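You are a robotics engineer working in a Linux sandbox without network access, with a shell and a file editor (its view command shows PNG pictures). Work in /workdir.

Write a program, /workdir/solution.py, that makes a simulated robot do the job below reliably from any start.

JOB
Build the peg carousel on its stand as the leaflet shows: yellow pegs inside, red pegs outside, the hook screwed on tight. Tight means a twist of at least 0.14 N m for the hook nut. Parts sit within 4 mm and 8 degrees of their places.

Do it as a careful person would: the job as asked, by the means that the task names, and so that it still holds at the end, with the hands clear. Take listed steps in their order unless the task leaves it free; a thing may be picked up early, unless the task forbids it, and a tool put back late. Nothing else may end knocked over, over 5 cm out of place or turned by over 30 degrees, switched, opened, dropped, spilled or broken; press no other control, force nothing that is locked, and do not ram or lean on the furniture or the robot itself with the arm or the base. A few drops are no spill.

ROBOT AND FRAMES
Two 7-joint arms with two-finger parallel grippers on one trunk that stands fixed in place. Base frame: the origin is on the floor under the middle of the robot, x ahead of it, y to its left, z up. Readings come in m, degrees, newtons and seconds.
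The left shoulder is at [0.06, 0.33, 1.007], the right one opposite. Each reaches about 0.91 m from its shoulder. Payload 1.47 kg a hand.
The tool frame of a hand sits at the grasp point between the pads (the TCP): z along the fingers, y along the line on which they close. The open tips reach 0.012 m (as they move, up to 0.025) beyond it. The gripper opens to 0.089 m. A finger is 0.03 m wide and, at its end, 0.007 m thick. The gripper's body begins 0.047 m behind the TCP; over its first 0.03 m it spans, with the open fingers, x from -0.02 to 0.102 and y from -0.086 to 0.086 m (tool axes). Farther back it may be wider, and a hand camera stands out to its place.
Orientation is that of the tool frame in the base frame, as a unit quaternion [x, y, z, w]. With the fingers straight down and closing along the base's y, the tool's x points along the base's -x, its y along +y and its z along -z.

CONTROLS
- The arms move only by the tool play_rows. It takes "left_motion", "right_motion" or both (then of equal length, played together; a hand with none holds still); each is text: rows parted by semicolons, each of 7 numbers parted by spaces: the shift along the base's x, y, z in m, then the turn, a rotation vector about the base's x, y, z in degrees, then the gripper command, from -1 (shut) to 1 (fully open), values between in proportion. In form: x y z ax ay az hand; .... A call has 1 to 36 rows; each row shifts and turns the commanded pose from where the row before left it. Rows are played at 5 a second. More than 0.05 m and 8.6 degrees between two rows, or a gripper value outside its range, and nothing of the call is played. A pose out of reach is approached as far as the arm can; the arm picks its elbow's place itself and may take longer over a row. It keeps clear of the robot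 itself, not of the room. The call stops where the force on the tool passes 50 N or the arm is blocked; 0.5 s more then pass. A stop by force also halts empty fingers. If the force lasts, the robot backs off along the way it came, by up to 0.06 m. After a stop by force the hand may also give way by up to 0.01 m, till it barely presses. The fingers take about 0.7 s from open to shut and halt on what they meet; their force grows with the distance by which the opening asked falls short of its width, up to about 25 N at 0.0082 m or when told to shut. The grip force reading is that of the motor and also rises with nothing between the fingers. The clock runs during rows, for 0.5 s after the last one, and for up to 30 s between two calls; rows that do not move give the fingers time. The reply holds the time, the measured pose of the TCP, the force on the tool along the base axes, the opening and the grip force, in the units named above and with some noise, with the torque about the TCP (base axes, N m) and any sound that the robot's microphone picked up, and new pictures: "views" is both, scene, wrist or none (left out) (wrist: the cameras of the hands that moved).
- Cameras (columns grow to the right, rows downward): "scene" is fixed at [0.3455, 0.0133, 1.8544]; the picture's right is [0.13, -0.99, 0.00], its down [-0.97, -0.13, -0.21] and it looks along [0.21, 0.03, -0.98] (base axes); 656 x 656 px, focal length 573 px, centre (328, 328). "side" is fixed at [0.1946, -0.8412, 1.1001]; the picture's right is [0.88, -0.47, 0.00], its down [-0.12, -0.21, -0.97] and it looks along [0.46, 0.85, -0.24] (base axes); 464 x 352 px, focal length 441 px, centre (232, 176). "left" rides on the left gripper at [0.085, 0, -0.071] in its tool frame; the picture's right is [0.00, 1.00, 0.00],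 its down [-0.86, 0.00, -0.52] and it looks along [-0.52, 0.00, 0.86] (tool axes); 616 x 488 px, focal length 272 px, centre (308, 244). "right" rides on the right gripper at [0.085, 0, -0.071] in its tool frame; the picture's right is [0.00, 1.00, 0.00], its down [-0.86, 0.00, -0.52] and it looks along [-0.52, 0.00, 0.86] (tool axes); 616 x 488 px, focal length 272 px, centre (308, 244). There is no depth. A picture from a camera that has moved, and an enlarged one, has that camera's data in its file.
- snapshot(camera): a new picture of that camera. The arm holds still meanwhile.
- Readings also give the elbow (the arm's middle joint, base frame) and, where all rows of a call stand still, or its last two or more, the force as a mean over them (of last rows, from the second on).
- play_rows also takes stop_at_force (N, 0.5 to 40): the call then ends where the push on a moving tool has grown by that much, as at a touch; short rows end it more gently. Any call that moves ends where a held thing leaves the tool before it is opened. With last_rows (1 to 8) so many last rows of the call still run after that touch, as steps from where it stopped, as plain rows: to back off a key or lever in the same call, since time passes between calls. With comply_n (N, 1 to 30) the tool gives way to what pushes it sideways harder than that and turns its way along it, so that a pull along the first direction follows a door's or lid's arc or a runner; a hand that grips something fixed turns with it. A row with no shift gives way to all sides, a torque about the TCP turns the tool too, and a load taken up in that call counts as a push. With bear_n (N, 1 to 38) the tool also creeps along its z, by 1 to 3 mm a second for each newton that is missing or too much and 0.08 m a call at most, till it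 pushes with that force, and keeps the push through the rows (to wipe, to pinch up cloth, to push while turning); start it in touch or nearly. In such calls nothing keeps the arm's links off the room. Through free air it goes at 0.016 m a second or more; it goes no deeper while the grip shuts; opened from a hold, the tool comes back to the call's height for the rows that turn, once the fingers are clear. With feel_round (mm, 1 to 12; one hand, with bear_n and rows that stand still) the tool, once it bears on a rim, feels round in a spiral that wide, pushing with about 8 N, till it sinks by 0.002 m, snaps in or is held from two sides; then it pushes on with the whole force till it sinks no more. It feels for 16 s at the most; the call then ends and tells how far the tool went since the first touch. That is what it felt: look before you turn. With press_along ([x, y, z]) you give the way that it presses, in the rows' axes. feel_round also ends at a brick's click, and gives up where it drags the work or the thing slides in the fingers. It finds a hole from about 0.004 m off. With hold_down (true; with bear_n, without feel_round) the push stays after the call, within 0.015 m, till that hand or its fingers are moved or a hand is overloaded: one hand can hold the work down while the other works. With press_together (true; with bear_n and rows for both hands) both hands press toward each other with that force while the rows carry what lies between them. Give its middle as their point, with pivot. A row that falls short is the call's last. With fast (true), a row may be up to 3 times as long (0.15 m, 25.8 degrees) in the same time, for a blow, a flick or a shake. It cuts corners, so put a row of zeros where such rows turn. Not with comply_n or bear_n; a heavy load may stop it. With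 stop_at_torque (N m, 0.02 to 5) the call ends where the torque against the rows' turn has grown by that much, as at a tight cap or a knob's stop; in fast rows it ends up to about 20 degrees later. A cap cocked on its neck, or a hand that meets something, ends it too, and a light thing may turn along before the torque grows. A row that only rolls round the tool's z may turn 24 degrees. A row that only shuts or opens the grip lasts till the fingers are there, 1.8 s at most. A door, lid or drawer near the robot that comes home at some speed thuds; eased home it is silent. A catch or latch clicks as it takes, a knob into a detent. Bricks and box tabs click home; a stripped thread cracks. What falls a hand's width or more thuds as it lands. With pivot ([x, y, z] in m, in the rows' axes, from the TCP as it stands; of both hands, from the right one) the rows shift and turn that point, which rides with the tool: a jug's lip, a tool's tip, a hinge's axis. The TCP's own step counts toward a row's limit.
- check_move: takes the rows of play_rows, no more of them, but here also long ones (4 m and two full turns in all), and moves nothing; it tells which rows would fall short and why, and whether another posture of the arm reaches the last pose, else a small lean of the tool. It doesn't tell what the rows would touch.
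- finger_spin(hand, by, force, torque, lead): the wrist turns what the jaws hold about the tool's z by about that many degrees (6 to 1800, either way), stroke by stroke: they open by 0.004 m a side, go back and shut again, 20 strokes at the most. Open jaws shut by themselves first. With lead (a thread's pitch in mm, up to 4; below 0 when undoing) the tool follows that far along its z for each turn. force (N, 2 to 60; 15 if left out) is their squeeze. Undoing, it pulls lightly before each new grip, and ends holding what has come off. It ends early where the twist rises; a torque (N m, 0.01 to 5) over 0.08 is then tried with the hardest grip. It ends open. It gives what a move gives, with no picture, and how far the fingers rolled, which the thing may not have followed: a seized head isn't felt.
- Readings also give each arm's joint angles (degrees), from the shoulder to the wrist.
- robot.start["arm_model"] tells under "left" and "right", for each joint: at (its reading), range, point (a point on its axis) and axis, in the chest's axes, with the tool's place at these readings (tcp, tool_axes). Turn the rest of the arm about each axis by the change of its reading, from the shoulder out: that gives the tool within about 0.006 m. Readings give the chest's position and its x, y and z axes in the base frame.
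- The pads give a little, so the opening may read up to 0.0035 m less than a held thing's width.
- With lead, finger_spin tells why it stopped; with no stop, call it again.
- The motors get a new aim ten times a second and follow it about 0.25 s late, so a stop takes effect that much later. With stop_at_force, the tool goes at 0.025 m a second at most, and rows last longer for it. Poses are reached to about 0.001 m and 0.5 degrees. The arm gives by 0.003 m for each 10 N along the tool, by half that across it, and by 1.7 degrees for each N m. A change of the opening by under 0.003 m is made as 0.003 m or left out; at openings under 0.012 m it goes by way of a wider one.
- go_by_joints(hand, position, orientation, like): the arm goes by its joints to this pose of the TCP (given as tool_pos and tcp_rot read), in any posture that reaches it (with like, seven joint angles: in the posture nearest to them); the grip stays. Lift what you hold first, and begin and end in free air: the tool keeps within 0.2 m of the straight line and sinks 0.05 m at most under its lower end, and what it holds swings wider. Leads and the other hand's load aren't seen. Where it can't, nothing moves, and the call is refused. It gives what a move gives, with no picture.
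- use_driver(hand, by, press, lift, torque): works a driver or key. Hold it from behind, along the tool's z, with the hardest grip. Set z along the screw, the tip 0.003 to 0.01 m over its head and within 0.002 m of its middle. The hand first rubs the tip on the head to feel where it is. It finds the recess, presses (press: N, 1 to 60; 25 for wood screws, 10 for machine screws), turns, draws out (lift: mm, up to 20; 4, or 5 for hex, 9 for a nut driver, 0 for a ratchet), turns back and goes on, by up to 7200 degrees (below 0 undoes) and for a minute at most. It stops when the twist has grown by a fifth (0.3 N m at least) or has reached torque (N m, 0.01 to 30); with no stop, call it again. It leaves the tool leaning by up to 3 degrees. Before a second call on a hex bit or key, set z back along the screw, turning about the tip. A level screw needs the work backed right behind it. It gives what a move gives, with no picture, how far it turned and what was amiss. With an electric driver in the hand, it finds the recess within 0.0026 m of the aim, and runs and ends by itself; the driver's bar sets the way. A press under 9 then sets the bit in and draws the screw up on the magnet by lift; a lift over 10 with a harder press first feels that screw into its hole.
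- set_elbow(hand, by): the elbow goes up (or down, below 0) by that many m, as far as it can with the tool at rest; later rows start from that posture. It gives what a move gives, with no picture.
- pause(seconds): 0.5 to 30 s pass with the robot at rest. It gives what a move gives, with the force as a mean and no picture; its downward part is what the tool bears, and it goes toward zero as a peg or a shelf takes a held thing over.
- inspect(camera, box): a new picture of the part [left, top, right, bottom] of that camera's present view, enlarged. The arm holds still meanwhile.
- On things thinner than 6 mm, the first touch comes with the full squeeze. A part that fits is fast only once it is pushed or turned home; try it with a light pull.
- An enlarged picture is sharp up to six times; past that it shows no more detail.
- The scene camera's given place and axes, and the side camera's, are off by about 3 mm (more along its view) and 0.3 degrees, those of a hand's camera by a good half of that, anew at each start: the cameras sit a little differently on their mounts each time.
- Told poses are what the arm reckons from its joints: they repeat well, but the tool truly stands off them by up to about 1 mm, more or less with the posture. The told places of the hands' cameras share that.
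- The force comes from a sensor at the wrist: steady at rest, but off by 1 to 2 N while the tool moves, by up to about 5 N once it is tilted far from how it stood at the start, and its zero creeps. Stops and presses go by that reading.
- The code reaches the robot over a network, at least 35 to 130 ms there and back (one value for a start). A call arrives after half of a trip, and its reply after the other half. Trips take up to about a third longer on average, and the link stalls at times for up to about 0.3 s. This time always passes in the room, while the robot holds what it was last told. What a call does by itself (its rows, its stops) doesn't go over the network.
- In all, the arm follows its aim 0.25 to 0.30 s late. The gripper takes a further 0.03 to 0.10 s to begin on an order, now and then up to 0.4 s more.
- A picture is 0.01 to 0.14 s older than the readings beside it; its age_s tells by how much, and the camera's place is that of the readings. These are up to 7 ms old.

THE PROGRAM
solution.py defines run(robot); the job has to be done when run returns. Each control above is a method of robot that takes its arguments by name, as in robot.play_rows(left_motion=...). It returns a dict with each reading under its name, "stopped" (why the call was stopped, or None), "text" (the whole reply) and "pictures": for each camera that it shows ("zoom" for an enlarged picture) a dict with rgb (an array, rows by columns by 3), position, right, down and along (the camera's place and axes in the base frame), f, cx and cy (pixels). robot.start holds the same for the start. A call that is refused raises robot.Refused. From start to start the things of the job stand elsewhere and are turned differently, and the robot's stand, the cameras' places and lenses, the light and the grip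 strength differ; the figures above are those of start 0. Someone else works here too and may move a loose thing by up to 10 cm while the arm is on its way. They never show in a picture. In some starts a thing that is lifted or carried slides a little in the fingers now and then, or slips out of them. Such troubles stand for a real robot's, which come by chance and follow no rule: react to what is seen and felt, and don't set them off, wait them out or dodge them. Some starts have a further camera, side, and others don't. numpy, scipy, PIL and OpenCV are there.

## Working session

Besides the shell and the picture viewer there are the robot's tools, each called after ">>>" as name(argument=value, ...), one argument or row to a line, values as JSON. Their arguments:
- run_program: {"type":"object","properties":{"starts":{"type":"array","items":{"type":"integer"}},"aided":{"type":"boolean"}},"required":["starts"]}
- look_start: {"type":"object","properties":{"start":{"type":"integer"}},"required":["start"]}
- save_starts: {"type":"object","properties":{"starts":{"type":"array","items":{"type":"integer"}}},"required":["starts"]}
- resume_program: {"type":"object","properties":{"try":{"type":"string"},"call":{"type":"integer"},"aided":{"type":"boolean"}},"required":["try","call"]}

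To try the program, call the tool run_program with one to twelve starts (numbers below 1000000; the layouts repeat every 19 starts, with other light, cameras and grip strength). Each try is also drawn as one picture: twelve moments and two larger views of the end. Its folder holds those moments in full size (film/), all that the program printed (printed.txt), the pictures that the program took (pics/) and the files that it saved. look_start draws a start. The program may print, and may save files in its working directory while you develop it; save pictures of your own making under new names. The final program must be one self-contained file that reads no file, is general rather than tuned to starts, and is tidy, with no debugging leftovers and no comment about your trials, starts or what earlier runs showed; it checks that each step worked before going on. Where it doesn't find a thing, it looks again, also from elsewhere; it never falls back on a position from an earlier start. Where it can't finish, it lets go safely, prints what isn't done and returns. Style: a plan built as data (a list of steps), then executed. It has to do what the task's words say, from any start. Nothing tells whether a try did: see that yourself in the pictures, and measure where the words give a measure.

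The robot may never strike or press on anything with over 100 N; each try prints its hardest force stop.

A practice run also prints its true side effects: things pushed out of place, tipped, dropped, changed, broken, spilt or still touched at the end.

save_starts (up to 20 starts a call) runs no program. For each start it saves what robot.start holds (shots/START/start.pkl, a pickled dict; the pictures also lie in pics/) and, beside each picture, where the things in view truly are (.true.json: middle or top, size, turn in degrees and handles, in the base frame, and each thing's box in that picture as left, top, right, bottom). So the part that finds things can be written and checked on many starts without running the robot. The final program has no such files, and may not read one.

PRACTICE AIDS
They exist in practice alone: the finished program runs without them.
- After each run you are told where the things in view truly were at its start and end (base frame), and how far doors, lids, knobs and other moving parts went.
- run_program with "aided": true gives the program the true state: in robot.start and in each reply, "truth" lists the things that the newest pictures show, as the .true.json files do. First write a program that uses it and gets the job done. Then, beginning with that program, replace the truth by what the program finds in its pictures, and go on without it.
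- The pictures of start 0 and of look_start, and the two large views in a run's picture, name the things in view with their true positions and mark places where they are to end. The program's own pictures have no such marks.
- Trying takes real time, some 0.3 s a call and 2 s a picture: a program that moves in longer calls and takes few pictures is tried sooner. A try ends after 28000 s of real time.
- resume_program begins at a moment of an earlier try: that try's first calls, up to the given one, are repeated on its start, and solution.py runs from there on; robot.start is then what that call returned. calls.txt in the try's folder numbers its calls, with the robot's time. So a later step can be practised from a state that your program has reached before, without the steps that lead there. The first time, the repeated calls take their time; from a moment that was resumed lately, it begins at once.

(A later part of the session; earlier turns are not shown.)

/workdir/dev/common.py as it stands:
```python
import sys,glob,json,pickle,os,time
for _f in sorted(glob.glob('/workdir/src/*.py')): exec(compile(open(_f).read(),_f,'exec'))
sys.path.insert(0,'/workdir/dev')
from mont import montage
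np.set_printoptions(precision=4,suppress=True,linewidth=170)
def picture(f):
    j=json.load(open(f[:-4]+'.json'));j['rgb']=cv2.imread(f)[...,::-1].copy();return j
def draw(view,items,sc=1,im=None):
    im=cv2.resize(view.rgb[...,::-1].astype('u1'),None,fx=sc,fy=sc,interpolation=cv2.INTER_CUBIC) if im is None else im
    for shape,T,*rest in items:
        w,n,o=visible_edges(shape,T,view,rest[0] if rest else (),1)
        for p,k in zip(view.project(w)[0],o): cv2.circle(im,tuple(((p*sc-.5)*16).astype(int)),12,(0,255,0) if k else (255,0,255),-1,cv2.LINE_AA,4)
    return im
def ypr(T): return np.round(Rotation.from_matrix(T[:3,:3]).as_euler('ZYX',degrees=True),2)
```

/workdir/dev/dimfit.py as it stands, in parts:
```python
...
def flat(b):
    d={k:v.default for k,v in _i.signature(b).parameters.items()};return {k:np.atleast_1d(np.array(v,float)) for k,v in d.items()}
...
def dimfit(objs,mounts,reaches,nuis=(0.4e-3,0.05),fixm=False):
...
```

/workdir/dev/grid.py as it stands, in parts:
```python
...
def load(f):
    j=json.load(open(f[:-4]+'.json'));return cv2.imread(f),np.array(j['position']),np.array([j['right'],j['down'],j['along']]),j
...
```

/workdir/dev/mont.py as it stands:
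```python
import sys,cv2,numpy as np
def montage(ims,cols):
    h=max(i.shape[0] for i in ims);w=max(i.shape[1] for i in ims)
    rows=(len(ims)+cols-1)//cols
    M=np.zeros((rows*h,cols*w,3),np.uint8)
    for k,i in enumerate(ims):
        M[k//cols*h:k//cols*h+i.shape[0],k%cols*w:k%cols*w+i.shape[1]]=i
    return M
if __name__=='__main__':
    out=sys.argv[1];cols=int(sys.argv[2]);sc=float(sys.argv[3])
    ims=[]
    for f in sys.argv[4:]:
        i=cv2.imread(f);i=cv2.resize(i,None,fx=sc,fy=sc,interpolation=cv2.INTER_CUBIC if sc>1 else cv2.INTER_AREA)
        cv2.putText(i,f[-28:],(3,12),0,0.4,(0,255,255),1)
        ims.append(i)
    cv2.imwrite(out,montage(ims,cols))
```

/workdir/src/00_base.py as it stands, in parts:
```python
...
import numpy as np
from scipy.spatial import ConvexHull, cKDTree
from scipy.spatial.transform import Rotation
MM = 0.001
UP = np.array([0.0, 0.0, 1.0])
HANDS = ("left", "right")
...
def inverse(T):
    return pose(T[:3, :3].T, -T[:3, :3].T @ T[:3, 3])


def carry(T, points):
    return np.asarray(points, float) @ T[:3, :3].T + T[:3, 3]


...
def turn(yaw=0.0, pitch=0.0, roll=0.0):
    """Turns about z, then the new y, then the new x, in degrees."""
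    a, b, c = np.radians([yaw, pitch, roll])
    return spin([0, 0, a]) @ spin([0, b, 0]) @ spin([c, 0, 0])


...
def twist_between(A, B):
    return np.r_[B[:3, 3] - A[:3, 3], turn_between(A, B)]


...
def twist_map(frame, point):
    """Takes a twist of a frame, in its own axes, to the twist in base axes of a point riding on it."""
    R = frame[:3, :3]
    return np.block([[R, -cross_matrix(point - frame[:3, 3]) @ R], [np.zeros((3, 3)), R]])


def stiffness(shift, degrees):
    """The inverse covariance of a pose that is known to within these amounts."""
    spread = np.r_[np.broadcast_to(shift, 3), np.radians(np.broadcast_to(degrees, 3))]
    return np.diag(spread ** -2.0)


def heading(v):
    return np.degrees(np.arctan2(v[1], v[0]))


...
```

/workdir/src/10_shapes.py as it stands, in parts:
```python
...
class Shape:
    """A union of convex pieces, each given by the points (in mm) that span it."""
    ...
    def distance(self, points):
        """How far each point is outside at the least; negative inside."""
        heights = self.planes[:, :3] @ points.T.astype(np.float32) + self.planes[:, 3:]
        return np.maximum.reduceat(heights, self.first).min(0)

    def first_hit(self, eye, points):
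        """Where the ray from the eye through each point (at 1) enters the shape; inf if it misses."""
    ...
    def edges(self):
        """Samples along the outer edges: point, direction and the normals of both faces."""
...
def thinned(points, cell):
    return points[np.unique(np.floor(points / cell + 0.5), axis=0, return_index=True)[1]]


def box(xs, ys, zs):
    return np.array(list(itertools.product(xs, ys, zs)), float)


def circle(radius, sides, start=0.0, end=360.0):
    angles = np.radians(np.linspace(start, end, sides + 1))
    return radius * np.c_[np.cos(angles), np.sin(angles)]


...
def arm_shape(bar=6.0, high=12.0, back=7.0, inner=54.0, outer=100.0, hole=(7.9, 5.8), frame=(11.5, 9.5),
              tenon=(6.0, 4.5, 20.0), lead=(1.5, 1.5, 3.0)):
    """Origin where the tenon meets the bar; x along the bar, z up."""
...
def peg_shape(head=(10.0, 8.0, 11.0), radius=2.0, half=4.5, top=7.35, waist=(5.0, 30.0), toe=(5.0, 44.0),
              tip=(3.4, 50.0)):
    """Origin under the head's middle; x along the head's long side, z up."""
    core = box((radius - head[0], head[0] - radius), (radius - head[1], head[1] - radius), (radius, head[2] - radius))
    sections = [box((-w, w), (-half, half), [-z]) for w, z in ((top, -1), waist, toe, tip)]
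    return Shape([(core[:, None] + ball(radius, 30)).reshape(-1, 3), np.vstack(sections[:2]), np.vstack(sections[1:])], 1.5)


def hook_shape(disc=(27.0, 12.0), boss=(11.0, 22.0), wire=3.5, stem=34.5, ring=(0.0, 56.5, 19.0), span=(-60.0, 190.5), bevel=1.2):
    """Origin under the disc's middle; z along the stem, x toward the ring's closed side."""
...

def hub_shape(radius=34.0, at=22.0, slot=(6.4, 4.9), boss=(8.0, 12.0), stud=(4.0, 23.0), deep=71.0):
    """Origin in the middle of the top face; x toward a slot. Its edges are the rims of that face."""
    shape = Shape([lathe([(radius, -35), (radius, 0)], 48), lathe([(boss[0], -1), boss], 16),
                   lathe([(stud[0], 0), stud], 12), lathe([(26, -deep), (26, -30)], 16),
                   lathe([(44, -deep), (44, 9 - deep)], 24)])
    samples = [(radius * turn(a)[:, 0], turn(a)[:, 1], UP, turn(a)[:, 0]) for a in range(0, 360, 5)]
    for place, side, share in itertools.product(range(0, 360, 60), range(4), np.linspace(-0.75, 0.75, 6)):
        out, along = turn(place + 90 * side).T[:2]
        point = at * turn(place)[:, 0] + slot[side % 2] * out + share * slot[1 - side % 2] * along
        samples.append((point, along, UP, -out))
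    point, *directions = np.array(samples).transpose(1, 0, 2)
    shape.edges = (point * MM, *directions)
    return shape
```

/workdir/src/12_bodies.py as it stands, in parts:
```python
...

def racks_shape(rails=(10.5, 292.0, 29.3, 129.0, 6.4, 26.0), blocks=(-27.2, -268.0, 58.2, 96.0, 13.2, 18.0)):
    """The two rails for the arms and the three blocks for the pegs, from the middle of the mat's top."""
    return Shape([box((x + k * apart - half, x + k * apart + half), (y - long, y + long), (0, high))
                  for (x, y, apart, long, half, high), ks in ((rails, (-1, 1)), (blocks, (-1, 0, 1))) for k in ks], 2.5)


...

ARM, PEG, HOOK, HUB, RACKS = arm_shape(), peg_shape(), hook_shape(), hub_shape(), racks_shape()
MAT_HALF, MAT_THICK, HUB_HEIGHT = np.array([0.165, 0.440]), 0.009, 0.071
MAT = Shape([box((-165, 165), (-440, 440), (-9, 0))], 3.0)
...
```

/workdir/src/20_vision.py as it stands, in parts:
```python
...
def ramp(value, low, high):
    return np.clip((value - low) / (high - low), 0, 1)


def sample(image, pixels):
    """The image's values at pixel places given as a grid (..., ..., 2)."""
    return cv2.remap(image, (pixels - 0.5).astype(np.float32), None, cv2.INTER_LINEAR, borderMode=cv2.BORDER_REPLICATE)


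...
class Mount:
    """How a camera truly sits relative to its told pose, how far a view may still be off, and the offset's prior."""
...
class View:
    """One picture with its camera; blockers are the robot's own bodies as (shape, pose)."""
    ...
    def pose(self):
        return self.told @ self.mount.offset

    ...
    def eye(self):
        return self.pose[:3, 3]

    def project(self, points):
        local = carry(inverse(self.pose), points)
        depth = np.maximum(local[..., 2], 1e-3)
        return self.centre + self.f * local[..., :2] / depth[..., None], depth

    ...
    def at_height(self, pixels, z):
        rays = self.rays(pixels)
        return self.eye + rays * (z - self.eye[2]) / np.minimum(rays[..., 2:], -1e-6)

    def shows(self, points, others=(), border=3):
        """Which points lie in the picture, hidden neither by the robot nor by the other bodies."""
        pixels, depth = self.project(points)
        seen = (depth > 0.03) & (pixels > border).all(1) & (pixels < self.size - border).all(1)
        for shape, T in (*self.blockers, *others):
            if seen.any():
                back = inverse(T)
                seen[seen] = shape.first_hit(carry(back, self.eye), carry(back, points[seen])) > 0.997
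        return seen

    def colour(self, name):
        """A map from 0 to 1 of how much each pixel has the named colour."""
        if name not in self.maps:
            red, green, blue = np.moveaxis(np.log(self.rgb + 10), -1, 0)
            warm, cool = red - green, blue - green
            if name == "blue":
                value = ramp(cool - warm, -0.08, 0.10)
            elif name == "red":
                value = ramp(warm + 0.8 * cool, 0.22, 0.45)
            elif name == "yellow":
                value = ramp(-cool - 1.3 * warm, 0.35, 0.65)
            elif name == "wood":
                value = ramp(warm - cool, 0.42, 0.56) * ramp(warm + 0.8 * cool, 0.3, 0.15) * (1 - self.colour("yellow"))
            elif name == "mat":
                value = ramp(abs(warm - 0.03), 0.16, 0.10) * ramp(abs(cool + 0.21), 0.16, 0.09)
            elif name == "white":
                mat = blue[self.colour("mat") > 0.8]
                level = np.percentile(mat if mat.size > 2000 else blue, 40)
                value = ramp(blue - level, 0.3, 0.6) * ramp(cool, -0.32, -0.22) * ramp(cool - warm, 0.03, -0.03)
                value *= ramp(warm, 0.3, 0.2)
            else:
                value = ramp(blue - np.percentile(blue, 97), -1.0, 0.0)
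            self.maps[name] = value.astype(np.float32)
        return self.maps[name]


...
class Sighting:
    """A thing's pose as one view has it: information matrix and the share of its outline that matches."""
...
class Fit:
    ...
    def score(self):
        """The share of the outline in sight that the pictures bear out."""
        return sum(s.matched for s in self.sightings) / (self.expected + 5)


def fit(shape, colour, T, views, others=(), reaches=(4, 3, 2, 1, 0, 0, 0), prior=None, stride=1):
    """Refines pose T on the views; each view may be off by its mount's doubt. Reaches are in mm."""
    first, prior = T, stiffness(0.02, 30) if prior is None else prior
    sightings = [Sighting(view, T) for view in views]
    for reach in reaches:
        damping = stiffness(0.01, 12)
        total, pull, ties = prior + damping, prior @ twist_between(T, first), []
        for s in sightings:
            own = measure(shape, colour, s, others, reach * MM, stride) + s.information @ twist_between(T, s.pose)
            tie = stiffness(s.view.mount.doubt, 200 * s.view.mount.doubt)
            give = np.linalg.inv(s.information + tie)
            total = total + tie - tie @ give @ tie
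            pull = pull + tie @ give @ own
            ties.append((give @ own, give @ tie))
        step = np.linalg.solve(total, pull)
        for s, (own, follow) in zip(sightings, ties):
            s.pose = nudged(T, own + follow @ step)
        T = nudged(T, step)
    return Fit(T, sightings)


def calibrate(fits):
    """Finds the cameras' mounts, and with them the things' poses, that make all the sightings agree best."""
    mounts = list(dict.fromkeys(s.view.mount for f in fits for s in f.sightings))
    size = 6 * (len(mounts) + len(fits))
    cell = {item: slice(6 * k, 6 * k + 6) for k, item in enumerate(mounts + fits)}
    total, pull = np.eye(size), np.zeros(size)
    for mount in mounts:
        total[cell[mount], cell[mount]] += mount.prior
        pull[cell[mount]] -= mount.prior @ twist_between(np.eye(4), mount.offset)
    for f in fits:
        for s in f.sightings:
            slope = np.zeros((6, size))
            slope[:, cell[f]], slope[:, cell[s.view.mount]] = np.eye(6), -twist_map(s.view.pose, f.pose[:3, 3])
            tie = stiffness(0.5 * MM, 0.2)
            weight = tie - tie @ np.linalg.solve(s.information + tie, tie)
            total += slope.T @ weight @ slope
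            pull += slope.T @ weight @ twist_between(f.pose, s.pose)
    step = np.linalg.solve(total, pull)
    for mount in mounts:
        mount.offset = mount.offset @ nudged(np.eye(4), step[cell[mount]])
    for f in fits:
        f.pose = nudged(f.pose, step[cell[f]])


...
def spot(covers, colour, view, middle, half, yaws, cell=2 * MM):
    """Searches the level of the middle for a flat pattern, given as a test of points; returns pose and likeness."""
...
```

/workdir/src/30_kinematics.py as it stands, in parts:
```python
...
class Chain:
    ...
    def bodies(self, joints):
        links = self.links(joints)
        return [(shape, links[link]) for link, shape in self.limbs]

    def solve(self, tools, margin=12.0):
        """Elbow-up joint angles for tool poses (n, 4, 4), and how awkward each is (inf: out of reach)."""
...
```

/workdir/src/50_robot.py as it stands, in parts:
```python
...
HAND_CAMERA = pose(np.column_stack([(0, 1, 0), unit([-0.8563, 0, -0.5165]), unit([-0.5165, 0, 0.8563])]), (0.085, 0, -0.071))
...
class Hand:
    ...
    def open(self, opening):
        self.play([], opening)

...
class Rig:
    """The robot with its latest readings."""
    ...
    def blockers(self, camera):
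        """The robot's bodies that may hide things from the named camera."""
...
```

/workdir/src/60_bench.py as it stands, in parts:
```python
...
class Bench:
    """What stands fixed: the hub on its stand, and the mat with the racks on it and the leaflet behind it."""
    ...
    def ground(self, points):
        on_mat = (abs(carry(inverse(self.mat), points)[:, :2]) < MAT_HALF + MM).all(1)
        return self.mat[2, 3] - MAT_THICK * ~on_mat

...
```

```bash
cd /workdir && cat >> dev/common.py <<'E'
def readlog(d):
    L=[];f=open(d+'/log.pk','rb')
    while True:
        try: L.append(pickle.load(f))
        except EOFError: return L
class Fake:
    class Refused(Exception): pass
    def __init__(s,start): s.start=start
def decode(p): return dict(p,rgb=cv2.imdecode(p['rgb'],1))
def load_views(d,lo=0,hi=10**9):
    L=readlog(d);rig=Rig(Fake(L[0][3]));V=[]
    for n,name,k,rep,t in L[1:]:
        if n>hi: break
        rig.readings.update(rep)
        if name=='inspect' and n>=lo:
            cam=rig.scene if k['camera']=='scene' else rig.hands[k['camera']].camera
            v=View(decode(rep['pictures']['zoom']),cam.mount,rig.blockers(cam.name));v.cam=cam.name;v.n=n;v.zoom=v.f/cam.first['f'];V.append(v)
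    return rig,V
E
cat > dev/t_cal.py <<'E'
exec(open('/workdir/dev/common.py').read());exec(open('/workdir/dev/dimfit.py').read())
def setup(d,verbose=True):
    rig,V=load_views(d);v=V[0]
    H,l=spot((hub_face,(.045,.045)),'light',v,(.62,0,.82),(.25,.35),range(0,60,6))
    M,k=spot((lambda p:(MAT.distance(p-UP*MM)<0)&(RACKS.distance(p+UP*MM)>0),(.19,.47)),'mat',v,H[:3,3]-UP*HUB_HEIGHT,(.1,.1),np.arange(-6,7,1.5))
    close=[v for v in V if v.cam!='scene' and np.linalg.norm(v.eye-H[:3,3])<.2]
    sc=[v for v in V if v.cam=='scene' and v.zoom>5.9][-1:]
    wide=[v for v in V if v.cam!='scene' and v.zoom<1.001 and v not in close];wide=[v for k,v in enumerate(wide) if k==0 or np.linalg.norm(v.eye-wide[k-1].eye)>.01]
    tiles=[v for v in V[1:] if v not in close+sc+wide]
    for m in (rig.scene.mount,*(h.camera.mount for h in rig.hands.values())): m.d0=m.doubt;m.doubt=5e-3
    up=stiffness(.03,(.3,.3,10))
    t=time.time()
    fh=fit(HUB,'light',H,close+sc,reaches=(10,7,5,3,2,1,0,0),prior=up)
    M[2,3]=fh.pose[2,3]-HUB_HEIGHT;M[:2,3]+=(fh.pose-H)[:2,3]
    st=[v for v in tiles if v.cam=='scene']
    fr=fit(RACKS,'wood',M,st+wide,reaches=(8,5,3,2,1,0),prior=up,stride=2)
    calibrate([fh,fr])
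    for m in (rig.scene.mount,*(h.camera.mount for h in rig.hands.values())): m.doubt=m.d0
    for _ in range(1):
        fh=fit(HUB,'light',fh.pose,close+sc,reaches=(2,1,0,0),prior=up);fr=fit(RACKS,'wood',fr.pose,st+wide,reaches=(2,1,0,0),prior=up,stride=2)
        calibrate([fh,fr])
    if verbose:
        print(d,'hub',fh.pose[:3,3],ypr(fh.pose),'%.2f'%fh.score,'mat',((fr.pose-fh.pose)[:3,3]*1000).round(1),ypr(fr.pose),'%.2f'%fr.score,'%.1fs'%(time.time()-t))
        print('    ',*[(twist_between(np.eye(4),m.offset)*[1000,1000,1000,57.3,57.3,57.3]).round(2) for m in (rig.scene.mount,*(h.camera.mount for h in rig.hands.values()))])
    return rig,fh,fr,st,wide,[v for v in tiles if v.cam!='scene'],close
if __name__=='__main__':
  for d in ['runs/007_start0']+sorted(glob.glob('runs/008_*')):
    rig,fh,fr,st,wide,ht,close=setup(d)
    if d[-2:] in('t0','16'):
        o=dict(racks=dict(b=racks_shape,d=flat(racks_shape),free=['rails','blocks'],hold=[('blocks',0),('blocks',1)],col='wood',T=fr.pose,views=st+ht+wide))
        dimfit(o,[rig.scene.mount,*(h.camera.mount for h in rig.hands.values())],(2,1,0,0),fixm=True)
E
python dev/t_cal.py | grep -v 'nuis\|^mount'
```

```text
runs/007_start0 hub [ 0.6799 -0.0101  0.8182] [30.1  -0.07 -0.06] 0.99 mat [-19.7  -0.6 -67.9] [ 0.05 -0.26  0.02] 0.70 0.5s
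     [-1.28  1.35  2.01 -0.12 -0.08 -0.01] [ 2.63  1.55 -0.5   0.12 -0.05 -0.05] [ 0.5  -1.2   0.67  0.06  0.1  -0.11]
median residual mm {'racks': 0.246}
racks [ 0.6601 -0.0108  0.7494] [0.06 0.   0.08] rails0 11.28~0.14; rails1 291.97~0.17; rails2 29.51~0.03; rails3 128.11~0.13; rails4 6.11~0.02; rails5 24.87~0.15; blocks2 58.17~0.03; blocks3 95.34~0.09; blocks4 13.05~0.01; blocks5 19.48~0.12
runs/008_start14 hub [0.6801 0.0401 0.8186] [29.86 -0.04  0.15] 1.00 mat [-19.   -0.3 -69.5] [-0.21 -0.4  -0.06] 0.62 0.5s
     [ 0.11 -0.98 -9.22  0.14 -0.02  0.05] [-0.39 -0.24 -2.81 -0.02 -0.11  0.07] [-0.92  0.4  -0.42  0.17  0.02  0.  ]
runs/008_start16 hub [ 0.58   -0.0092  0.8163] [30.16  0.04  0.12] 1.00 mat [-20.1  -0.2 -68.9] [ 0.16  0.07 -0.07] 0.61 0.5s
     [-1.2   0.06 -5.66  0.08 -0.08 -0.28] [ 1.42 -2.33 -2.89  0.03  0.07 -0.18] [ 0.48  0.64 -0.21  0.15  0.1  -0.01]
median residual mm {'racks': 0.283}
racks [ 0.5596 -0.0095  0.7471] [0.21 0.15 0.03] rails0 11.17~0.12; rails1 290.73~0.15; rails2 29.47~0.02; rails3 127.68~0.11; rails4 6.09~0.02; rails5 25.37~0.09; blocks2 58.16~0.03; blocks3 95.21~0.08; blocks4 13.02~0.02; blocks5 19.39~0.08
runs/008_start17 hub [0.63   0.0407 0.8183] [30.05 -0.08  0.2 ] 0.99 mat [-19.4   0.3 -68.1] [ 0.01 -0.49  0.07] 0.73 0.4s
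     [-2.22  1.04  2.32  0.13  0.03  0.04] [ 0.61  0.5  -1.36 -0.07  0.03  0.1 ] [-1.94 -1.11  1.01  0.22  0.   -0.06]
runs/008_start2 hub [ 0.6808 -0.1105  0.8171] [30.1   0.18  0.01] 0.89 mat [-20.1  -0.3 -69.3] [ 0.05 -0.14 -0.17] 0.64 0.5s
     [ 0.68  1.   -3.13 -0.13  0.01 -0.18] [ 1.83  0.2  -4.3   0.24 -0.11 -0.05] [-2.58 -0.18  2.16  0.11  0.09  0.  ]
runs/008_start6 hub [ 0.63   -0.0601  0.8172] [30.16  0.17 -0.1 ] 0.99 mat [-19.4   0.2 -69.1] [ 0.04  0.17 -0.19] 0.67 0.5s
     [ 0.1   0.43 -1.44 -0.03  0.05  0.15] [-1.04  0.79 -0.58  0.09 -0.05  0.  ] [-0.35 -1.05  0.3   0.07 -0.11 -0.11]
runs/008_start7 hub [0.6305 0.09   0.8178] [29.98 -0.01 -0.  ] 0.99 mat [-19.6  -0.7 -68.8] [-0.06 -0.06 -0.02] 0.58 0.5s
     [ 1.03 -0.84 -3.05  0.06  0.25  0.08] [-1.03  0.83 -2.74 -0.    0.01  0.12] [ 1.25 -1.01  0.74  0.08  0.03 -0.01]
```

```bash
cd /workdir && sed -i 's/rails=(10.5, 292.0, 29.3, 129.0, 6.4, 26.0), blocks=(-27.2, -268.0, 58.2, 96.0, 13.2, 18.0)/rails=(10.5, 291.5, 29.5, 128.0, 6.1, 25.5), blocks=(-28.0, -268.0, 58.2, 95.3, 13.0, 19.5)/' src/12_bodies.py && python - <<'E'
s=open('/workdir/src/20_vision.py').read()
s=s.replace('''            else:
                value = ramp(blue - np.percentile''','''            elif name == "black":
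                value = ramp(red, 4.3, 3.9)
            else:
                value = ramp(blue - np.percentile''')
open('/workdir/src/20_vision.py','w').write(s)
E
cat > /tmp/a.py <<'E'
__name__='x';exec(open('/workdir/dev/t_cal.py').read())
def pads_shape(x=15.0,y=(44.45,51.0),tip=12.0,plate=(8.0,57.5,0.0)):
    s=Shape([b*(1,k,1) for k in(1,-1) for b in (box((-x,x),y,(-26,tip)),box((-plate[0],plate[0]),(y[0]+1,plate[1]),(-26,plate[2])))],1.0)
    keep=(s.edges[0][:,2]>-.012)&(abs(s.edges[0][:,1])<.053);s.edges=tuple(a[keep] for a in s.edges)
    return s
P=pads_shape();out=[]
for d in ['runs/007_start0']+sorted(glob.glob('runs/008_*')):
    rig,fh,fr,st,wide,ht,close=setup(d,False)
    for h in HANDS:
        res=[]
        for w in [v for v in wide if v.cam==h]:
            vs=[v for v in ht if np.allclose(v.told,w.told,atol=2e-3)]
            for v in vs: v.blockers=();v.mount=Mount(v.mount.offset,1e-5)
            T=vs[0].told@inverse(HAND_CAMERA)
            f=fit(P,'black',T,vs,reaches=(4,3,2,1,0,0,0),prior=stiffness(.005,.05))
            res.append(np.r_[(inverse(T)@f.pose)[:3,3]*1000,f.score])
            if len(out)<4:
                for v in vs:
                    if v.shows(carry(f.pose,[(0,.045,0),(0,-.045,0)])).any(): v.rgb=255*(v.rgb/255)**.5;out.append(draw(v,[(P,f.pose)]))
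        print(d[-7:],h,'hubz %.1f'%(fh.pose[2,3]*1000-820),*np.round(res,2))
cv2.imwrite('dev/m0.png',montage(out[:4],2))
E
python /tmp/a.py
```

```text
_start0 left hubz -2.0 [ 0.82  0.98 -2.82  0.64] [ 0.69  1.09 -2.72  0.62] [ 1.02  0.99 -2.77  0.57]
_start0 right hubz -2.0 [ 1.57  0.11 -1.91  0.78] [ 1.03  0.12 -1.81  0.6 ] [ 1.15  0.1  -1.77  0.75]
start14 left hubz -1.6 [ 0.9  -0.18 -2.81  0.72] [ 0.91 -0.32 -3.65  0.46] [ 0.76 -0.07 -3.2   0.43]
start14 right hubz -1.6 [ 1.87  0.42 -2.76  0.8 ] [ 1.1   0.48 -2.83  0.62] [ 1.32  0.35 -2.83  0.67]
start16 left hubz -3.7 [ 1.15 -0.05  0.04  0.69] [1.36 0.03 0.13 0.81] [ 0.83 -0.01  0.05  0.53]
start16 right hubz -3.7 [ 1.31 -0.06 -0.58  0.66] [ 0.76 -0.01 -0.63  0.65] [ 1.32 -0.01 -0.61  0.79]
start17 left hubz -2.0 [ 0.91 -0.28 -1.72  0.64] [ 1.03 -0.18 -1.79  0.61] [ 0.9  -0.24 -1.9   0.59]
start17 right hubz -2.0 [ 1.12  0.2  -1.85  0.65] [ 0.83  0.22 -1.8   0.64] [ 0.59  0.22 -1.81  0.65]
_start2 left hubz -3.0 [ 0.2   2.22 -0.87  0.68] [ 0.34  2.25 -0.93  0.69] [ 0.11  2.48 -1.28  0.62]
_start2 right hubz -3.0 [ 0.5  -0.06 -1.19  0.64] [ 0.32 -0.14 -1.16  0.65] [ 0.44 -0.16 -1.19  0.64]
_start6 left hubz -2.8 [ 1.09 -0.21 -0.78  0.66] [ 0.65 -0.02 -0.83  0.6 ] [ 0.65 -0.05 -0.84  0.61]
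_start6 right hubz -2.8 [ 0.51 -0.02 -1.23  0.64] [ 0.3  -0.02 -1.08  0.47] [ 0.75 -0.   -1.13  0.82]
_start7 left hubz -2.0 [ 0.8   0.07 -1.56  0.64] [ 1.16  0.16 -1.76  0.49] [ 0.58  0.26 -2.11  0.39]
_start7 right hubz -2.0 [ 1.12  0.3  -1.58  0.83] [ 1.35  0.31 -1.76  0.54] [ 1.17  0.22 -1.56  0.79]
```

View /workdir/dev/m0.png

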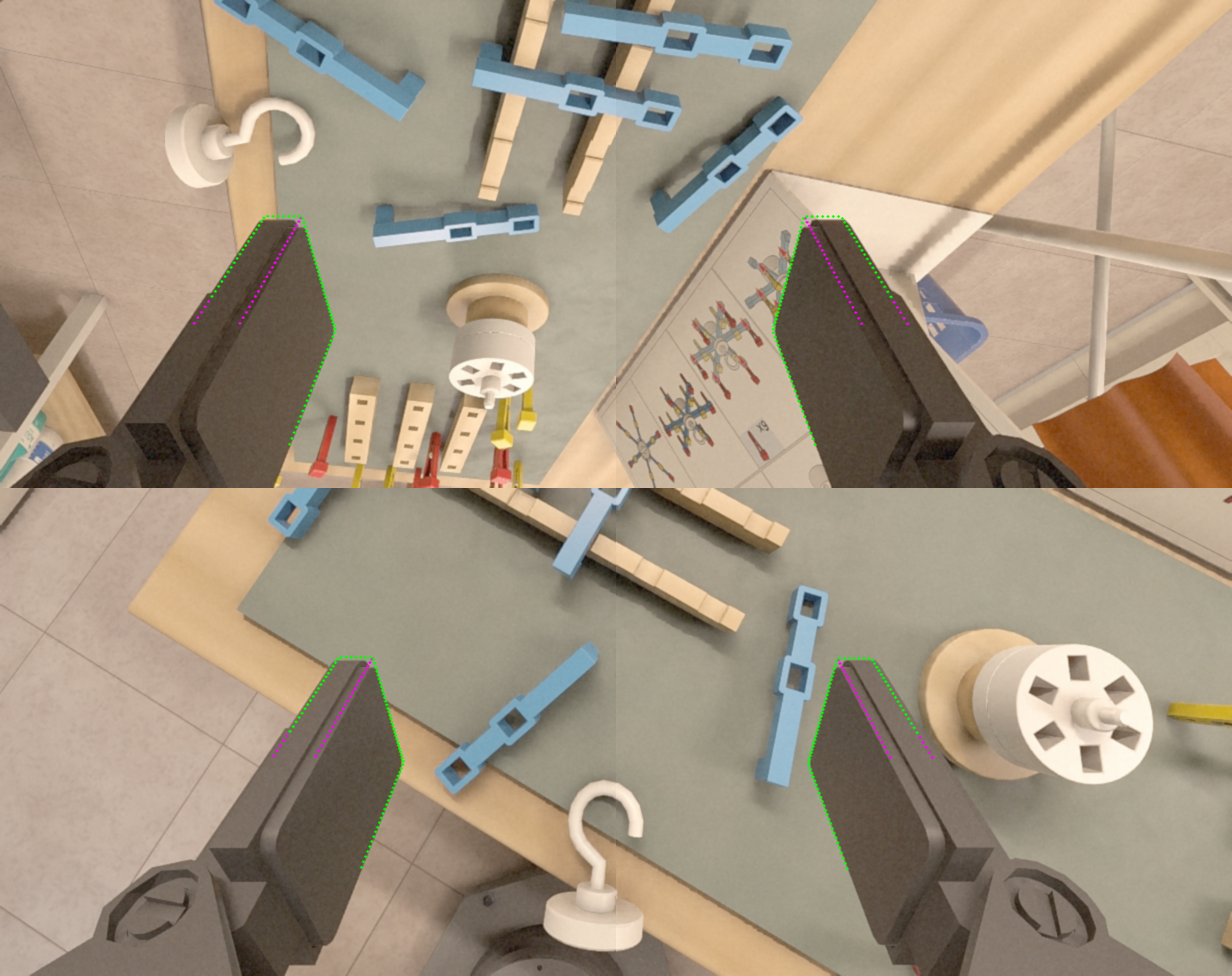

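```bash
cd /workdir && python - <<'E'
s=open('/workdir/src/12_bodies.py').read()
s=s.replace('''def racks_shape(''','''def pads_shape():
    """The ends of the wide open fingers, as the hand's camera sees them."""
    shape = Shape([box((-14, 16), (44.45 * side, 51 * side), (-26, 10)) for side in (1, -1)], 1.0)
    shape.edges = tuple(column[shape.edges[0][:, 2] > -0.01] for column in shape.edges)
    return shape


def racks_shape(''')
s=s.replace("ARM, PEG, HOOK, HUB, RACKS = arm_shape(), peg_shape(), hook_shape(), hub_shape(), racks_shape()","ARM, PEG, HOOK, HUB, RACKS, PADS = arm_shape(), peg_shape(), hook_shape(), hub_shape(), racks_shape(), pads_shape()")
s=s.replace("0.009, 0.071","0.009, 0.069")
open('/workdir/src/12_bodies.py','w').write(s)
s=open('/workdir/src/10_shapes.py').read()
s=s.replace("deep=71.0","deep=69.0")
open('/workdir/src/10_shapes.py','w').write(s)
s=open('/workdir/src/20_vision.py').read()
s=s.replace('''def calibrate(fits):
    """Finds the cameras' mounts, and with them the things' poses, that make all the sightings agree best."""
''','''def calibrate(fits, marks):
    """Finds the cameras' mounts, and with them the things' poses, that make all the sightings agree best.

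    Marks are points whose place is known, as (view, place, place where the view has it).
    """
''')
s=s.replace('''    for f in fits:
        for s in f.sightings:
            slope =''','''    for view, place, seen in marks:
        slope = -twist_map(view.pose, place)[:3] / (0.3 * MM)
        total[cell[view.mount], cell[view.mount]] += slope.T @ slope
        pull[cell[view.mount]] += slope.T @ (seen - place) / (0.3 * MM)
    for f in fits:
        for s in f.sightings:
            slope =''')
s=s.replace('''def fit(shape, colour, T, views, others=(), reaches=(4, 3, 2, 1, 0, 0, 0), prior=None, stride=1):''','''def fit(shape, colour, T, views, others=(), reaches=(4, 3, 2, 1, 0, 0, 0), prior=None, stride=1, doubt=None):''')
s=s.replace('''            tie = stiffness(s.view.mount.doubt, 200 * s.view.mount.doubt)
''','''            slack = doubt or s.view.mount.doubt
            tie = stiffness(slack, 200 * slack)
''')
s=s.replace('''    sightings = [Sighting(view, T) for view in views]
''','''    middle = carry(T, shape.middle)
    sightings = [Sighting(view, T) for view in views if view.covers(middle, shape.radius)]
    others = [(other, at) for other, at in others
              if np.linalg.norm(carry(at, other.middle) - middle) < other.radius + shape.radius + 0.1]
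''')
s=s.replace('''    def shows(self''','''    def covers(self, middle, radius):
        """Whether a ball may reach into the picture."""
        pixel, depth = self.project(middle)
        return depth > 0.03 and (abs(pixel - self.size / 2) < self.size / 2 + radius * self.f / depth).all()

    def shows(self''')
open('/workdir/src/20_vision.py','w').write(s)
s=open('/workdir/src/00_base.py').read()
s=s.replace("from scipy.spatial import ConvexHull, cKDTree","from scipy import ndimage\nfrom scipy.spatial import ConvexHull, cKDTree")
open('/workdir/src/00_base.py','w').write(s)
E
cat > src/62_kinds.py <<'E'


# ---------------------------------------------------------------- the parts

@dataclass(eq=False)
class Kind:
    name: str
    shape: Shape
    colour: str
    count: int
    twins: tuple = (np.eye(4),)


@dataclass(eq=False)
class Part:
    kind: Kind
    pose: np.ndarray
    score: float = 1.0

    @property
    def body(self):
        return self.kind.shape, self.pose

    @property
    def middle(self):
        return carry(self.pose, self.kind.shape.middle)


HALF_TURN = pose(turn(180))
ARMS = Kind("arm", ARM, "blue", 6)
HOOKS = Kind("hook", HOOK, "white", 1)
YELLOW_PEGS = Kind("yellow peg", PEG, "yellow", 6, (np.eye(4), HALF_TURN))
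RED_PEGS = Kind("red peg", PEG, "red", 6, (np.eye(4), HALF_TURN))
KINDS = (RED_PEGS, YELLOW_PEGS, ARMS, HOOKS)
E
cat > src/64_survey.py <<'E'


# ---------------------------------------------------------------- finding the loose parts

CELL = 2 * MM
SPACE = np.array([(-0.245, -0.53, -0.008), (0.33, 0.53, 0.125)])
TRIAL_TURNS = np.array([turn(yaw) @ R for yaw in (0, 30, 60) for R in Rotation.create_group("O").as_matrix()])


def carve(views, bench, known):
    """For each kind of part, the points above the table that have its colour in every view that shows them."""
    origin = bench.mat @ pose(None, SPACE[0])
    nx, ny, nz = ((SPACE[1] - SPACE[0]) / CELL).astype(int)
    votes, masks = np.zeros((nz, nx, ny, len(KINDS)), np.uint8), []
    for view in views:
        size = 2 * int(1.2 * MM * view.f / (view.eye[2] - origin[2, 3]) + 0.5) + 1
        mask = np.dstack([view.colour(kind.colour) > 0.5 for kind in KINDS]).astype(np.uint8)
        mask = cv2.dilate(mask, cv2.getStructuringElement(cv2.MORPH_ELLIPSE, (size, size)))
        lens = np.array([[view.f, 0, view.centre[0] - 0.5], [0, view.f, view.centre[1] - 0.5], [0, 0, 1]])
        x, y, z, at = (lens @ (inverse(view.pose) @ origin)[:3]).T
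        for level in range(nz):
            warp = np.column_stack([y * CELL, x * CELL, at + z * CELL * level])
            votes[level] += cv2.warpPerspective(mask, warp, (ny, nx), flags=cv2.INTER_NEAREST | cv2.WARP_INVERSE_MAP)
        masks.append(mask)
    solids = {}
    for channel, kind in enumerate(KINDS):
        points = carry(origin, np.argwhere(votes[..., channel] >= 2)[:, [1, 2, 0]] * CELL)
        for view, mask in zip(views, masks):
            column, row = np.clip(view.project(points)[0], 0, view.size - 1).astype(int).T
            empty = ~mask[row, column, :max(channel + 1, 3)].any(1)
            empty[empty] = view.shows(points[empty], known)
            points = points[~empty]
        for view, mask in zip(views, masks):
            pass
        solids[kind] = points
    return solids
E
```

```text
(no output)
```

```bash
cd /workdir && sed -i 's/^KINDS = .*/KINDS = (HOOKS, ARMS, YELLOW_PEGS, RED_PEGS)/' src/62_kinds.py && cat > src/64_survey.py <<'E'


# ---------------------------------------------------------------- finding the loose parts

CELL = 2 * MM
SPACE = np.array([(-0.245, -0.53, -0.008), (0.33, 0.53, 0.125)])
TRIAL_TURNS = np.array([turn(yaw) @ R for yaw in (0, 30, 60) for R in Rotation.create_group("O").as_matrix()])


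def colour_masks(view, level):
    """One mask for each kind's colour, widened by about a millimetre at that level."""
    size = 2 * int(1.2 * MM * view.f / (view.eye[2] - level) + 0.5) + 1
    masks = np.dstack([view.colour(kind.colour) > 0.5 for kind in KINDS]).astype(np.uint8)
    return cv2.dilate(masks, cv2.getStructuringElement(cv2.MORPH_ELLIPSE, (size, size)))


def colour_votes(views, masks, origin):
    """For each cell of the space over the table and each kind, how many views have its colour there."""
    nx, ny, nz = ((SPACE[1] - SPACE[0]) / CELL).astype(int)
    votes = np.zeros((nz, nx, ny, len(KINDS)), np.uint8)
    for view, mask in zip(views, masks):
        lens = np.array([[view.f, 0, view.centre[0] - 0.5], [0, view.f, view.centre[1] - 0.5], [0, 0, 1]])
        x, y, z, at = (lens @ (inverse(view.pose) @ origin)[:3]).T
        for level in range(nz):
            warp = np.column_stack([y * CELL, x * CELL, at + z * CELL * level])
            votes[level] += cv2.warpPerspective(mask, warp, (ny, nx), flags=cv2.INTER_NEAREST | cv2.WARP_INVERSE_MAP)
    return votes.transpose(3, 1, 2, 0)


def carve(points, channel, views, masks, known):
    """The points that two views show in the channel's colour and no view shows as background."""
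    def colours(view, mask):
        column, row = np.clip(view.project(points)[0], 0, view.size - 1).astype(int).T
        return mask[row, column] > 0

    for view, mask in zip(views, masks):
        seen = colours(view, mask)
        empty = ~seen[:, channel] & ~seen[:, 1:].any(1)
        empty[empty] = view.shows(points[empty], known)
        points = points[~empty]
    support = np.zeros(len(points), int)
    for view, mask in zip(views, masks):
        seen = colours(view, mask)[:, channel] & (support < 2)
        support[seen] += view.shows(points[seen], known)
    return points[support >= 2]


def outside(points, bodies, by):
    """The points that are farther than this from all the bodies."""
    for shape, T in bodies:
        local = carry(inverse(T), points)
        near = np.linalg.norm(local - shape.middle, axis=1) < shape.radius + by
        near[near] = shape.distance(local[near]) < by
        points = points[~near]
    return points


def lumps(points, least):
    """The connected groups of at least so many points, the largest first."""
    if len(points) < least:
        return []
    cells = tuple(((points - points.min(0)) / (2 * CELL)).astype(int).T)
    filled = np.zeros(np.max(cells, axis=1) + 1, bool)
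    filled[cells] = True
    labels = ndimage.label(filled, np.ones((3, 3, 3)))[0][cells]
    sizes = np.bincount(labels)
    return [points[labels == label] for label in np.argsort(-sizes) if sizes[label] >= least]


def guesses(kind, lump, bench, count):
    """Distinct poses at which the kind's shape lies best within a lump of carved points."""
    shape = kind.shape
    low = lump.min(0) - 0.03
    cells = tuple(np.round((lump - low) / CELL).astype(int).T)
    empty = np.ones(np.max(cells, axis=1) + 16, bool)
    empty[cells] = False
    away = ndimage.gaussian_filter(ndimage.distance_transform_edt(empty, CELL), 0.6)
    chart = np.stack([away, *np.gradient(away, CELL)], -1).astype(np.float32)
    model = thinned(shape.cloud, shape.radius / 7)
    centre = model.mean(0)
    seeds = [lump[np.linalg.norm(lump - lump.mean(0), axis=1).argmin()]]
    while len(seeds) < 12:
        distance = cKDTree(seeds).query(lump)[0]
        if distance.max() < 0.6 * shape.radius:
            break
        seeds.append(lump[distance.argmax()])
    R, at = np.tile(TRIAL_TURNS, (len(seeds), 1, 1)), np.repeat(seeds, len(TRIAL_TURNS), axis=0)
    damping = len(model) * 0.02 * np.diag([1, 1, 1] + [0.2 * shape.radius ** 2] * 3)
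    for step in range(24):
        arms = (model - centre) @ R.transpose(0, 2, 1)
        index = np.clip(np.round((arms + at[:, None] - low) / CELL).astype(int), 0, np.array(away.shape) - 1)
        values = chart[index[..., 0], index[..., 1], index[..., 2]]
        cost = np.minimum(values[..., 0], 4 * MM).mean(1)
        slope = np.concatenate([values[..., 1:], np.cross(arms, values[..., 1:])], -1)
        weighted = (slope / np.hypot(1, values[..., :1] / (4 * MM))).transpose(0, 2, 1)
        move = -np.linalg.solve(weighted @ slope + damping, weighted @ values[..., :1])[..., 0]
        R, at = Rotation.from_rotvec(move[:, 3:]).as_matrix() @ R, at + move[:, :3]
        if step in (7, 15, 23):
            best = np.argsort(cost)[:max(100, len(cost) // 2)]
            R, at, cost = R[best], at[best], cost[best]
    probes = shape.middle + np.diag(np.ptp(shape.corners, axis=0)) / 2
    chosen = []
    for T in (pose(r, a - r @ centre) for r, a, c in zip(R, at, cost) if c < min(cost[0] + 0.8 * MM, 2.5 * MM)):
        corners = carry(T, shape.corners)
        alike = (abs(carry(T @ twin, probes) - carry(other, probes)).max() < 4 * MM for other in chosen for twin in kind.twins)
        if len(chosen) < count and (corners[:, 2] > bench.ground(corners) - 6 * MM).all() and not any(alike):
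            chosen.append(T)
    return chosen


def identify(kind, lump, views, bench, known):
    """The best fit of one part of this kind in a lump, if there is any."""
    rough = [fit(kind.shape, kind.colour, T, views, known, (4, 3, 2, 1, 0), stride=3) for T in guesses(kind, lump, bench, 8)]
    rough.sort(key=lambda f: -f.merit)
    fine = [fit(kind.shape, kind.colour, f.pose, views, known, (2, 1, 0, 0)) for f in rough[:2]]
    return max(fine, key=lambda f: f.merit, default=None)


def find_parts(views, bench, known):
    """All parts that the views show besides the known bodies."""
    origin = bench.mat @ pose(None, SPACE[0])
    masks = [colour_masks(view, origin[2, 3]) for view in views]
    known, parts = bench.bodies + known, []
    for channel, (kind, votes) in enumerate(zip(KINDS, colour_votes(views, masks, origin))):
        points = carry(origin, np.argwhere(votes >= 2) * CELL)
        points = outside(points[points[:, 2] > bench.ground(points)], known, 1.5 * MM)
        waiting = lumps(carve(points, channel, views, masks, known), 120)
        while waiting:
            lump = waiting.pop()
            found = identify(kind, lump, views, bench, known)
            if found and found.score > 0.3:
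                parts.append(Part(kind, found.pose, found.score))
                known.append(parts[-1].body)
                rest = outside(lump, known[-1:], 3 * MM)
                waiting += lumps(rest, 200) if len(rest) < len(lump) - 50 else []
    return parts
E
python - <<'E'
s=open('/workdir/src/20_vision.py').read()
s=s.replace('''        return sum(s.matched for s in self.sightings) / (self.expected + 5)
''','''        return sum(s.matched for s in self.sightings) / (self.expected + 5)

    @property
    def merit(self):
        """For choosing among fits on the same views: matched outline less a share of the unmatched."""
        return (self.score - 0.35) * self.expected
''')
open('/workdir/src/20_vision.py','w').write(s)
E
cat > dev/t_cal.py <<'E'
exec(open('/workdir/dev/common.py').read())
def setup(d,verbose=True):
    rig,V=load_views(d);v=V[0]
    H,l=spot((hub_face,(.045,.045)),'light',v,(.62,0,.82),(.25,.35),range(0,60,6))
    M,k=spot((lambda p:(MAT.distance(p-UP*MM)<0)&(RACKS.distance(p+UP*MM)>0),(.19,.47)),'mat',v,H[:3,3]-UP*HUB_HEIGHT,(.1,.1),np.arange(-6,7,1.5))
    close=[v for v in V if v.cam!='scene' and np.linalg.norm(v.eye-H[:3,3])<.2]
    sc=[v for v in V if v.cam=='scene' and v.zoom>5.9][-1:]
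    wide=[v for v in V if v.cam!='scene' and v.zoom<1.001 and v not in close];wide=[v for k,v in enumerate(wide) if k==0 or np.linalg.norm(v.eye-wide[k-1].eye)>.01]
    tiles=[v for v in V[1:] if v not in close+sc+wide];st=[v for v in tiles if v.cam=='scene'];ht=[v for v in tiles if v.cam!='scene']
    up=stiffness(.03,(.03,.03,10));t=time.time();close=close[1::3]
    for it in range(2):
        marks=[]
        for w in wide:
            b=w.blockers;w.blockers=();T=w.told@inverse(HAND_CAMERA)
            f=fit(PADS,'black',T,[w],reaches=(4,3,2,1,0,0),prior=stiffness(.005,.05),doubt=1e-5);w.blockers=b
            marks.append((w,T[:3,3],f.pose[:3,3]))
        fh=fit(HUB,'light',H,close+sc,reaches=(10,7,5,3,2,1,0,0)[4*it:],prior=up,doubt=None if it else 5e-3)
        M[2,3]=fh.pose[2,3]-HUB_HEIGHT;M[:2,3]+=(fh.pose-H)[:2,3]*(1-it)
        fr=fit(RACKS,'wood',M,st+wide,reaches=(8,5,3,2,1,0)[3*it:],prior=up,stride=2,doubt=None if it else 5e-3)
        calibrate([fh,fr],marks);H,M=fh.pose,fr.pose
    if verbose:
        print(d,'hub',fh.pose[:3,3],ypr(fh.pose),'%.2f'%fh.score,'mat',((fr.pose-fh.pose)[:3,3]*1000).round(1),ypr(fr.pose),'%.2f'%fr.score,'%.1fs'%(time.time()-t))
    H=pose(turn(heading(H[:,0])),H[:3,3]);M=pose(turn(heading(M[:,0])),(*M[:2,3],H[2,3]-HUB_HEIGHT))
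    return rig,Bench(H,M),st,wide,ht
def overlay(views,bench,parts,sc=1.6):
    x,y=np.meshgrid(np.arange(.25,-.25,-.001/sc),np.arange(.53,-.53,-.001/sc),indexing='ij');P=carry(bench.mat,np.dstack([x,y,0*x+.01]));im=np.zeros(x.shape+(3,),'u1')
    for v in views:
        px=v.project(P)[0];ok=((px>0)&(px<v.size)).all(-1);im[ok]=(255*(sample(v.rgb,px)[ok][:,::-1]/255)**.7)
    v=views[0]
    def at(w):
        q=carry(inverse(bench.mat),v.at_height(v.project(w)[0],bench.mat[2,3]+.01));return np.c_[.53-q[:,1],.25-q[:,0]]*1000*sc
    for p in parts:
        w=carry(p.pose,p.kind.shape.edges[0]);w=w[p.kind.shape.first_hit(carry(inverse(p.pose),v.eye),p.kind.shape.edges[0])>.9995]
        for q in at(w).astype(int): cv2.circle(im,tuple(q),0,(0,255,0),-1)
        cv2.putText(im,'%s%.0f'%(p.kind.name[0],p.score*100),tuple(at(p.middle[None])[0].astype(int)+(18,-10)),0,.5,(255,255,255),1)
    return im
if __name__=='__main__':
  out=[]
  for d in ['runs/007_start0']+sorted(glob.glob('runs/008_*')):
    rig,b,st,wide,ht=setup(d);t=time.time()
    parts=find_parts(st+(ht if 'tiles' in sys.argv else wide),b,[])
    print('   %.1fs'%(time.time()-t),*[k.name+' '+str(sorted(round(p.score*100) for p in parts if p.kind is k)) for k in KINDS])
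    out.append(overlay(st,b,parts,.9))
  cv2.imwrite('dev/m0.png',montage(out,2))
E
python dev/t_cal.py
```

```text
runs/007_start0 hub [ 0.68   -0.0097  0.8173] [30.11 -0.22 -0.08] 0.99 mat [-19.1  -0.9 -68.5] [ 0.11 -0.14 -0.  ] 0.70 0.5s
   8.8s hook [57] arm [82, 85, 89, 89, 90, 94] yellow peg [65, 73, 79, 85, 88] red peg [43, 84, 88, 88, 90, 96]
runs/008_start14 hub [0.6806 0.0401 0.817 ] [29.89 -0.18  0.1 ] 0.99 mat [-18.7  -0.4 -69.6] [-0.11 -0.14 -0.03] 0.51 0.5s
   12.0s hook [] arm [46, 68, 85, 87, 87, 91, 93] yellow peg [58, 69, 74] red peg [79, 85, 92, 93, 95]
runs/008_start16 hub [ 0.5798 -0.0091  0.8172] [30.2  -0.07 -0.08] 0.99 mat [-19.5  -0.7 -69.6] [0.21 0.11 0.05] 0.55 0.4s
   11.5s hook [] arm [74, 79, 83, 85, 91, 91] yellow peg [69, 87, 90] red peg [56, 87, 93, 95, 96]
runs/008_start17 hub [0.6298 0.0408 0.818 ] [30.09 -0.21 -0.06] 0.99 mat [-18.9   0.5 -68.4] [0.05 0.32 0.04] 0.72 0.4s
   13.0s hook [] arm [48, 66, 69, 76, 78, 88, 92] yellow peg [43, 83, 84, 86, 94, 95, 96] red peg [32, 88, 88, 89, 90, 94, 97]
runs/008_start2 hub [ 0.6804 -0.1104  0.8178] [30.16  0.21 -0.1 ] 0.72 mat [-19.5  -0.5 -69.4] [ 0.17  0.01 -0.01] 0.65 0.5s
   15.2s hook [] arm [38, 54, 69, 81, 81, 82, 83, 87, 89] yellow peg [64, 83, 84] red peg [68, 86, 91, 91, 96, 98]
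runs/008_start6 hub [ 0.6301 -0.0599  0.8176] [30.17  0.16 -0.13] 0.99 mat [-19.2  -0.3 -69.3] [ 0.13  0.11 -0.05] 0.68 0.5s
   13.2s hook [] arm [53, 78, 89, 90, 91, 91, 92, 94] yellow peg [77, 83, 86, 91, 93] red peg [90, 90, 94, 94, 97]
runs/008_start7 hub [0.6307 0.09   0.8175] [29.97 -0.25 -0.1 ] 0.99 mat [-19.2  -0.6 -69. ] [-0.02 -0.43  0.04] 0.61 0.4s
   12.7s hook [] arm [40, 44, 53, 80, 81, 81, 83, 85, 90] yellow peg [68, 72, 73] red peg [69, 72, 88, 90, 93]
```

```bash
cd /workdir && cat > /tmp/a.py <<'E'
__name__='x';exec(open('/workdir/dev/t_cal.py').read())
out=[]
for d in ('runs/008_start7','runs/008_start14','runs/008_start2'):
    rig,b,st,wide,ht=setup(d,False)
    for v in (st[2],st[4],wide[0],wide[3]):
        im=cv2.resize(v.rgb[...,::-1].astype('u1'),(480,int(480*v.size[1]/v.size[0])))[:380]
        m=np.zeros(v.rgb.shape,'f4')
        for c,col in(('white',(200,200,200)),('blue',(255,60,0)),('yellow',(0,255,255)),('red',(0,0,255))): m[v.colour(c)>.5]=col
        out+=[im,cv2.resize(m.astype('u1'),(480,int(480*v.size[1]/v.size[0])))[:380]]
cv2.imwrite('dev/m0.png',cv2.resize(montage(out,4),None,fx=.8,fy=.8,interpolation=cv2.INTER_AREA))
E
python /tmp/a.py
```

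```text
(no output)
```

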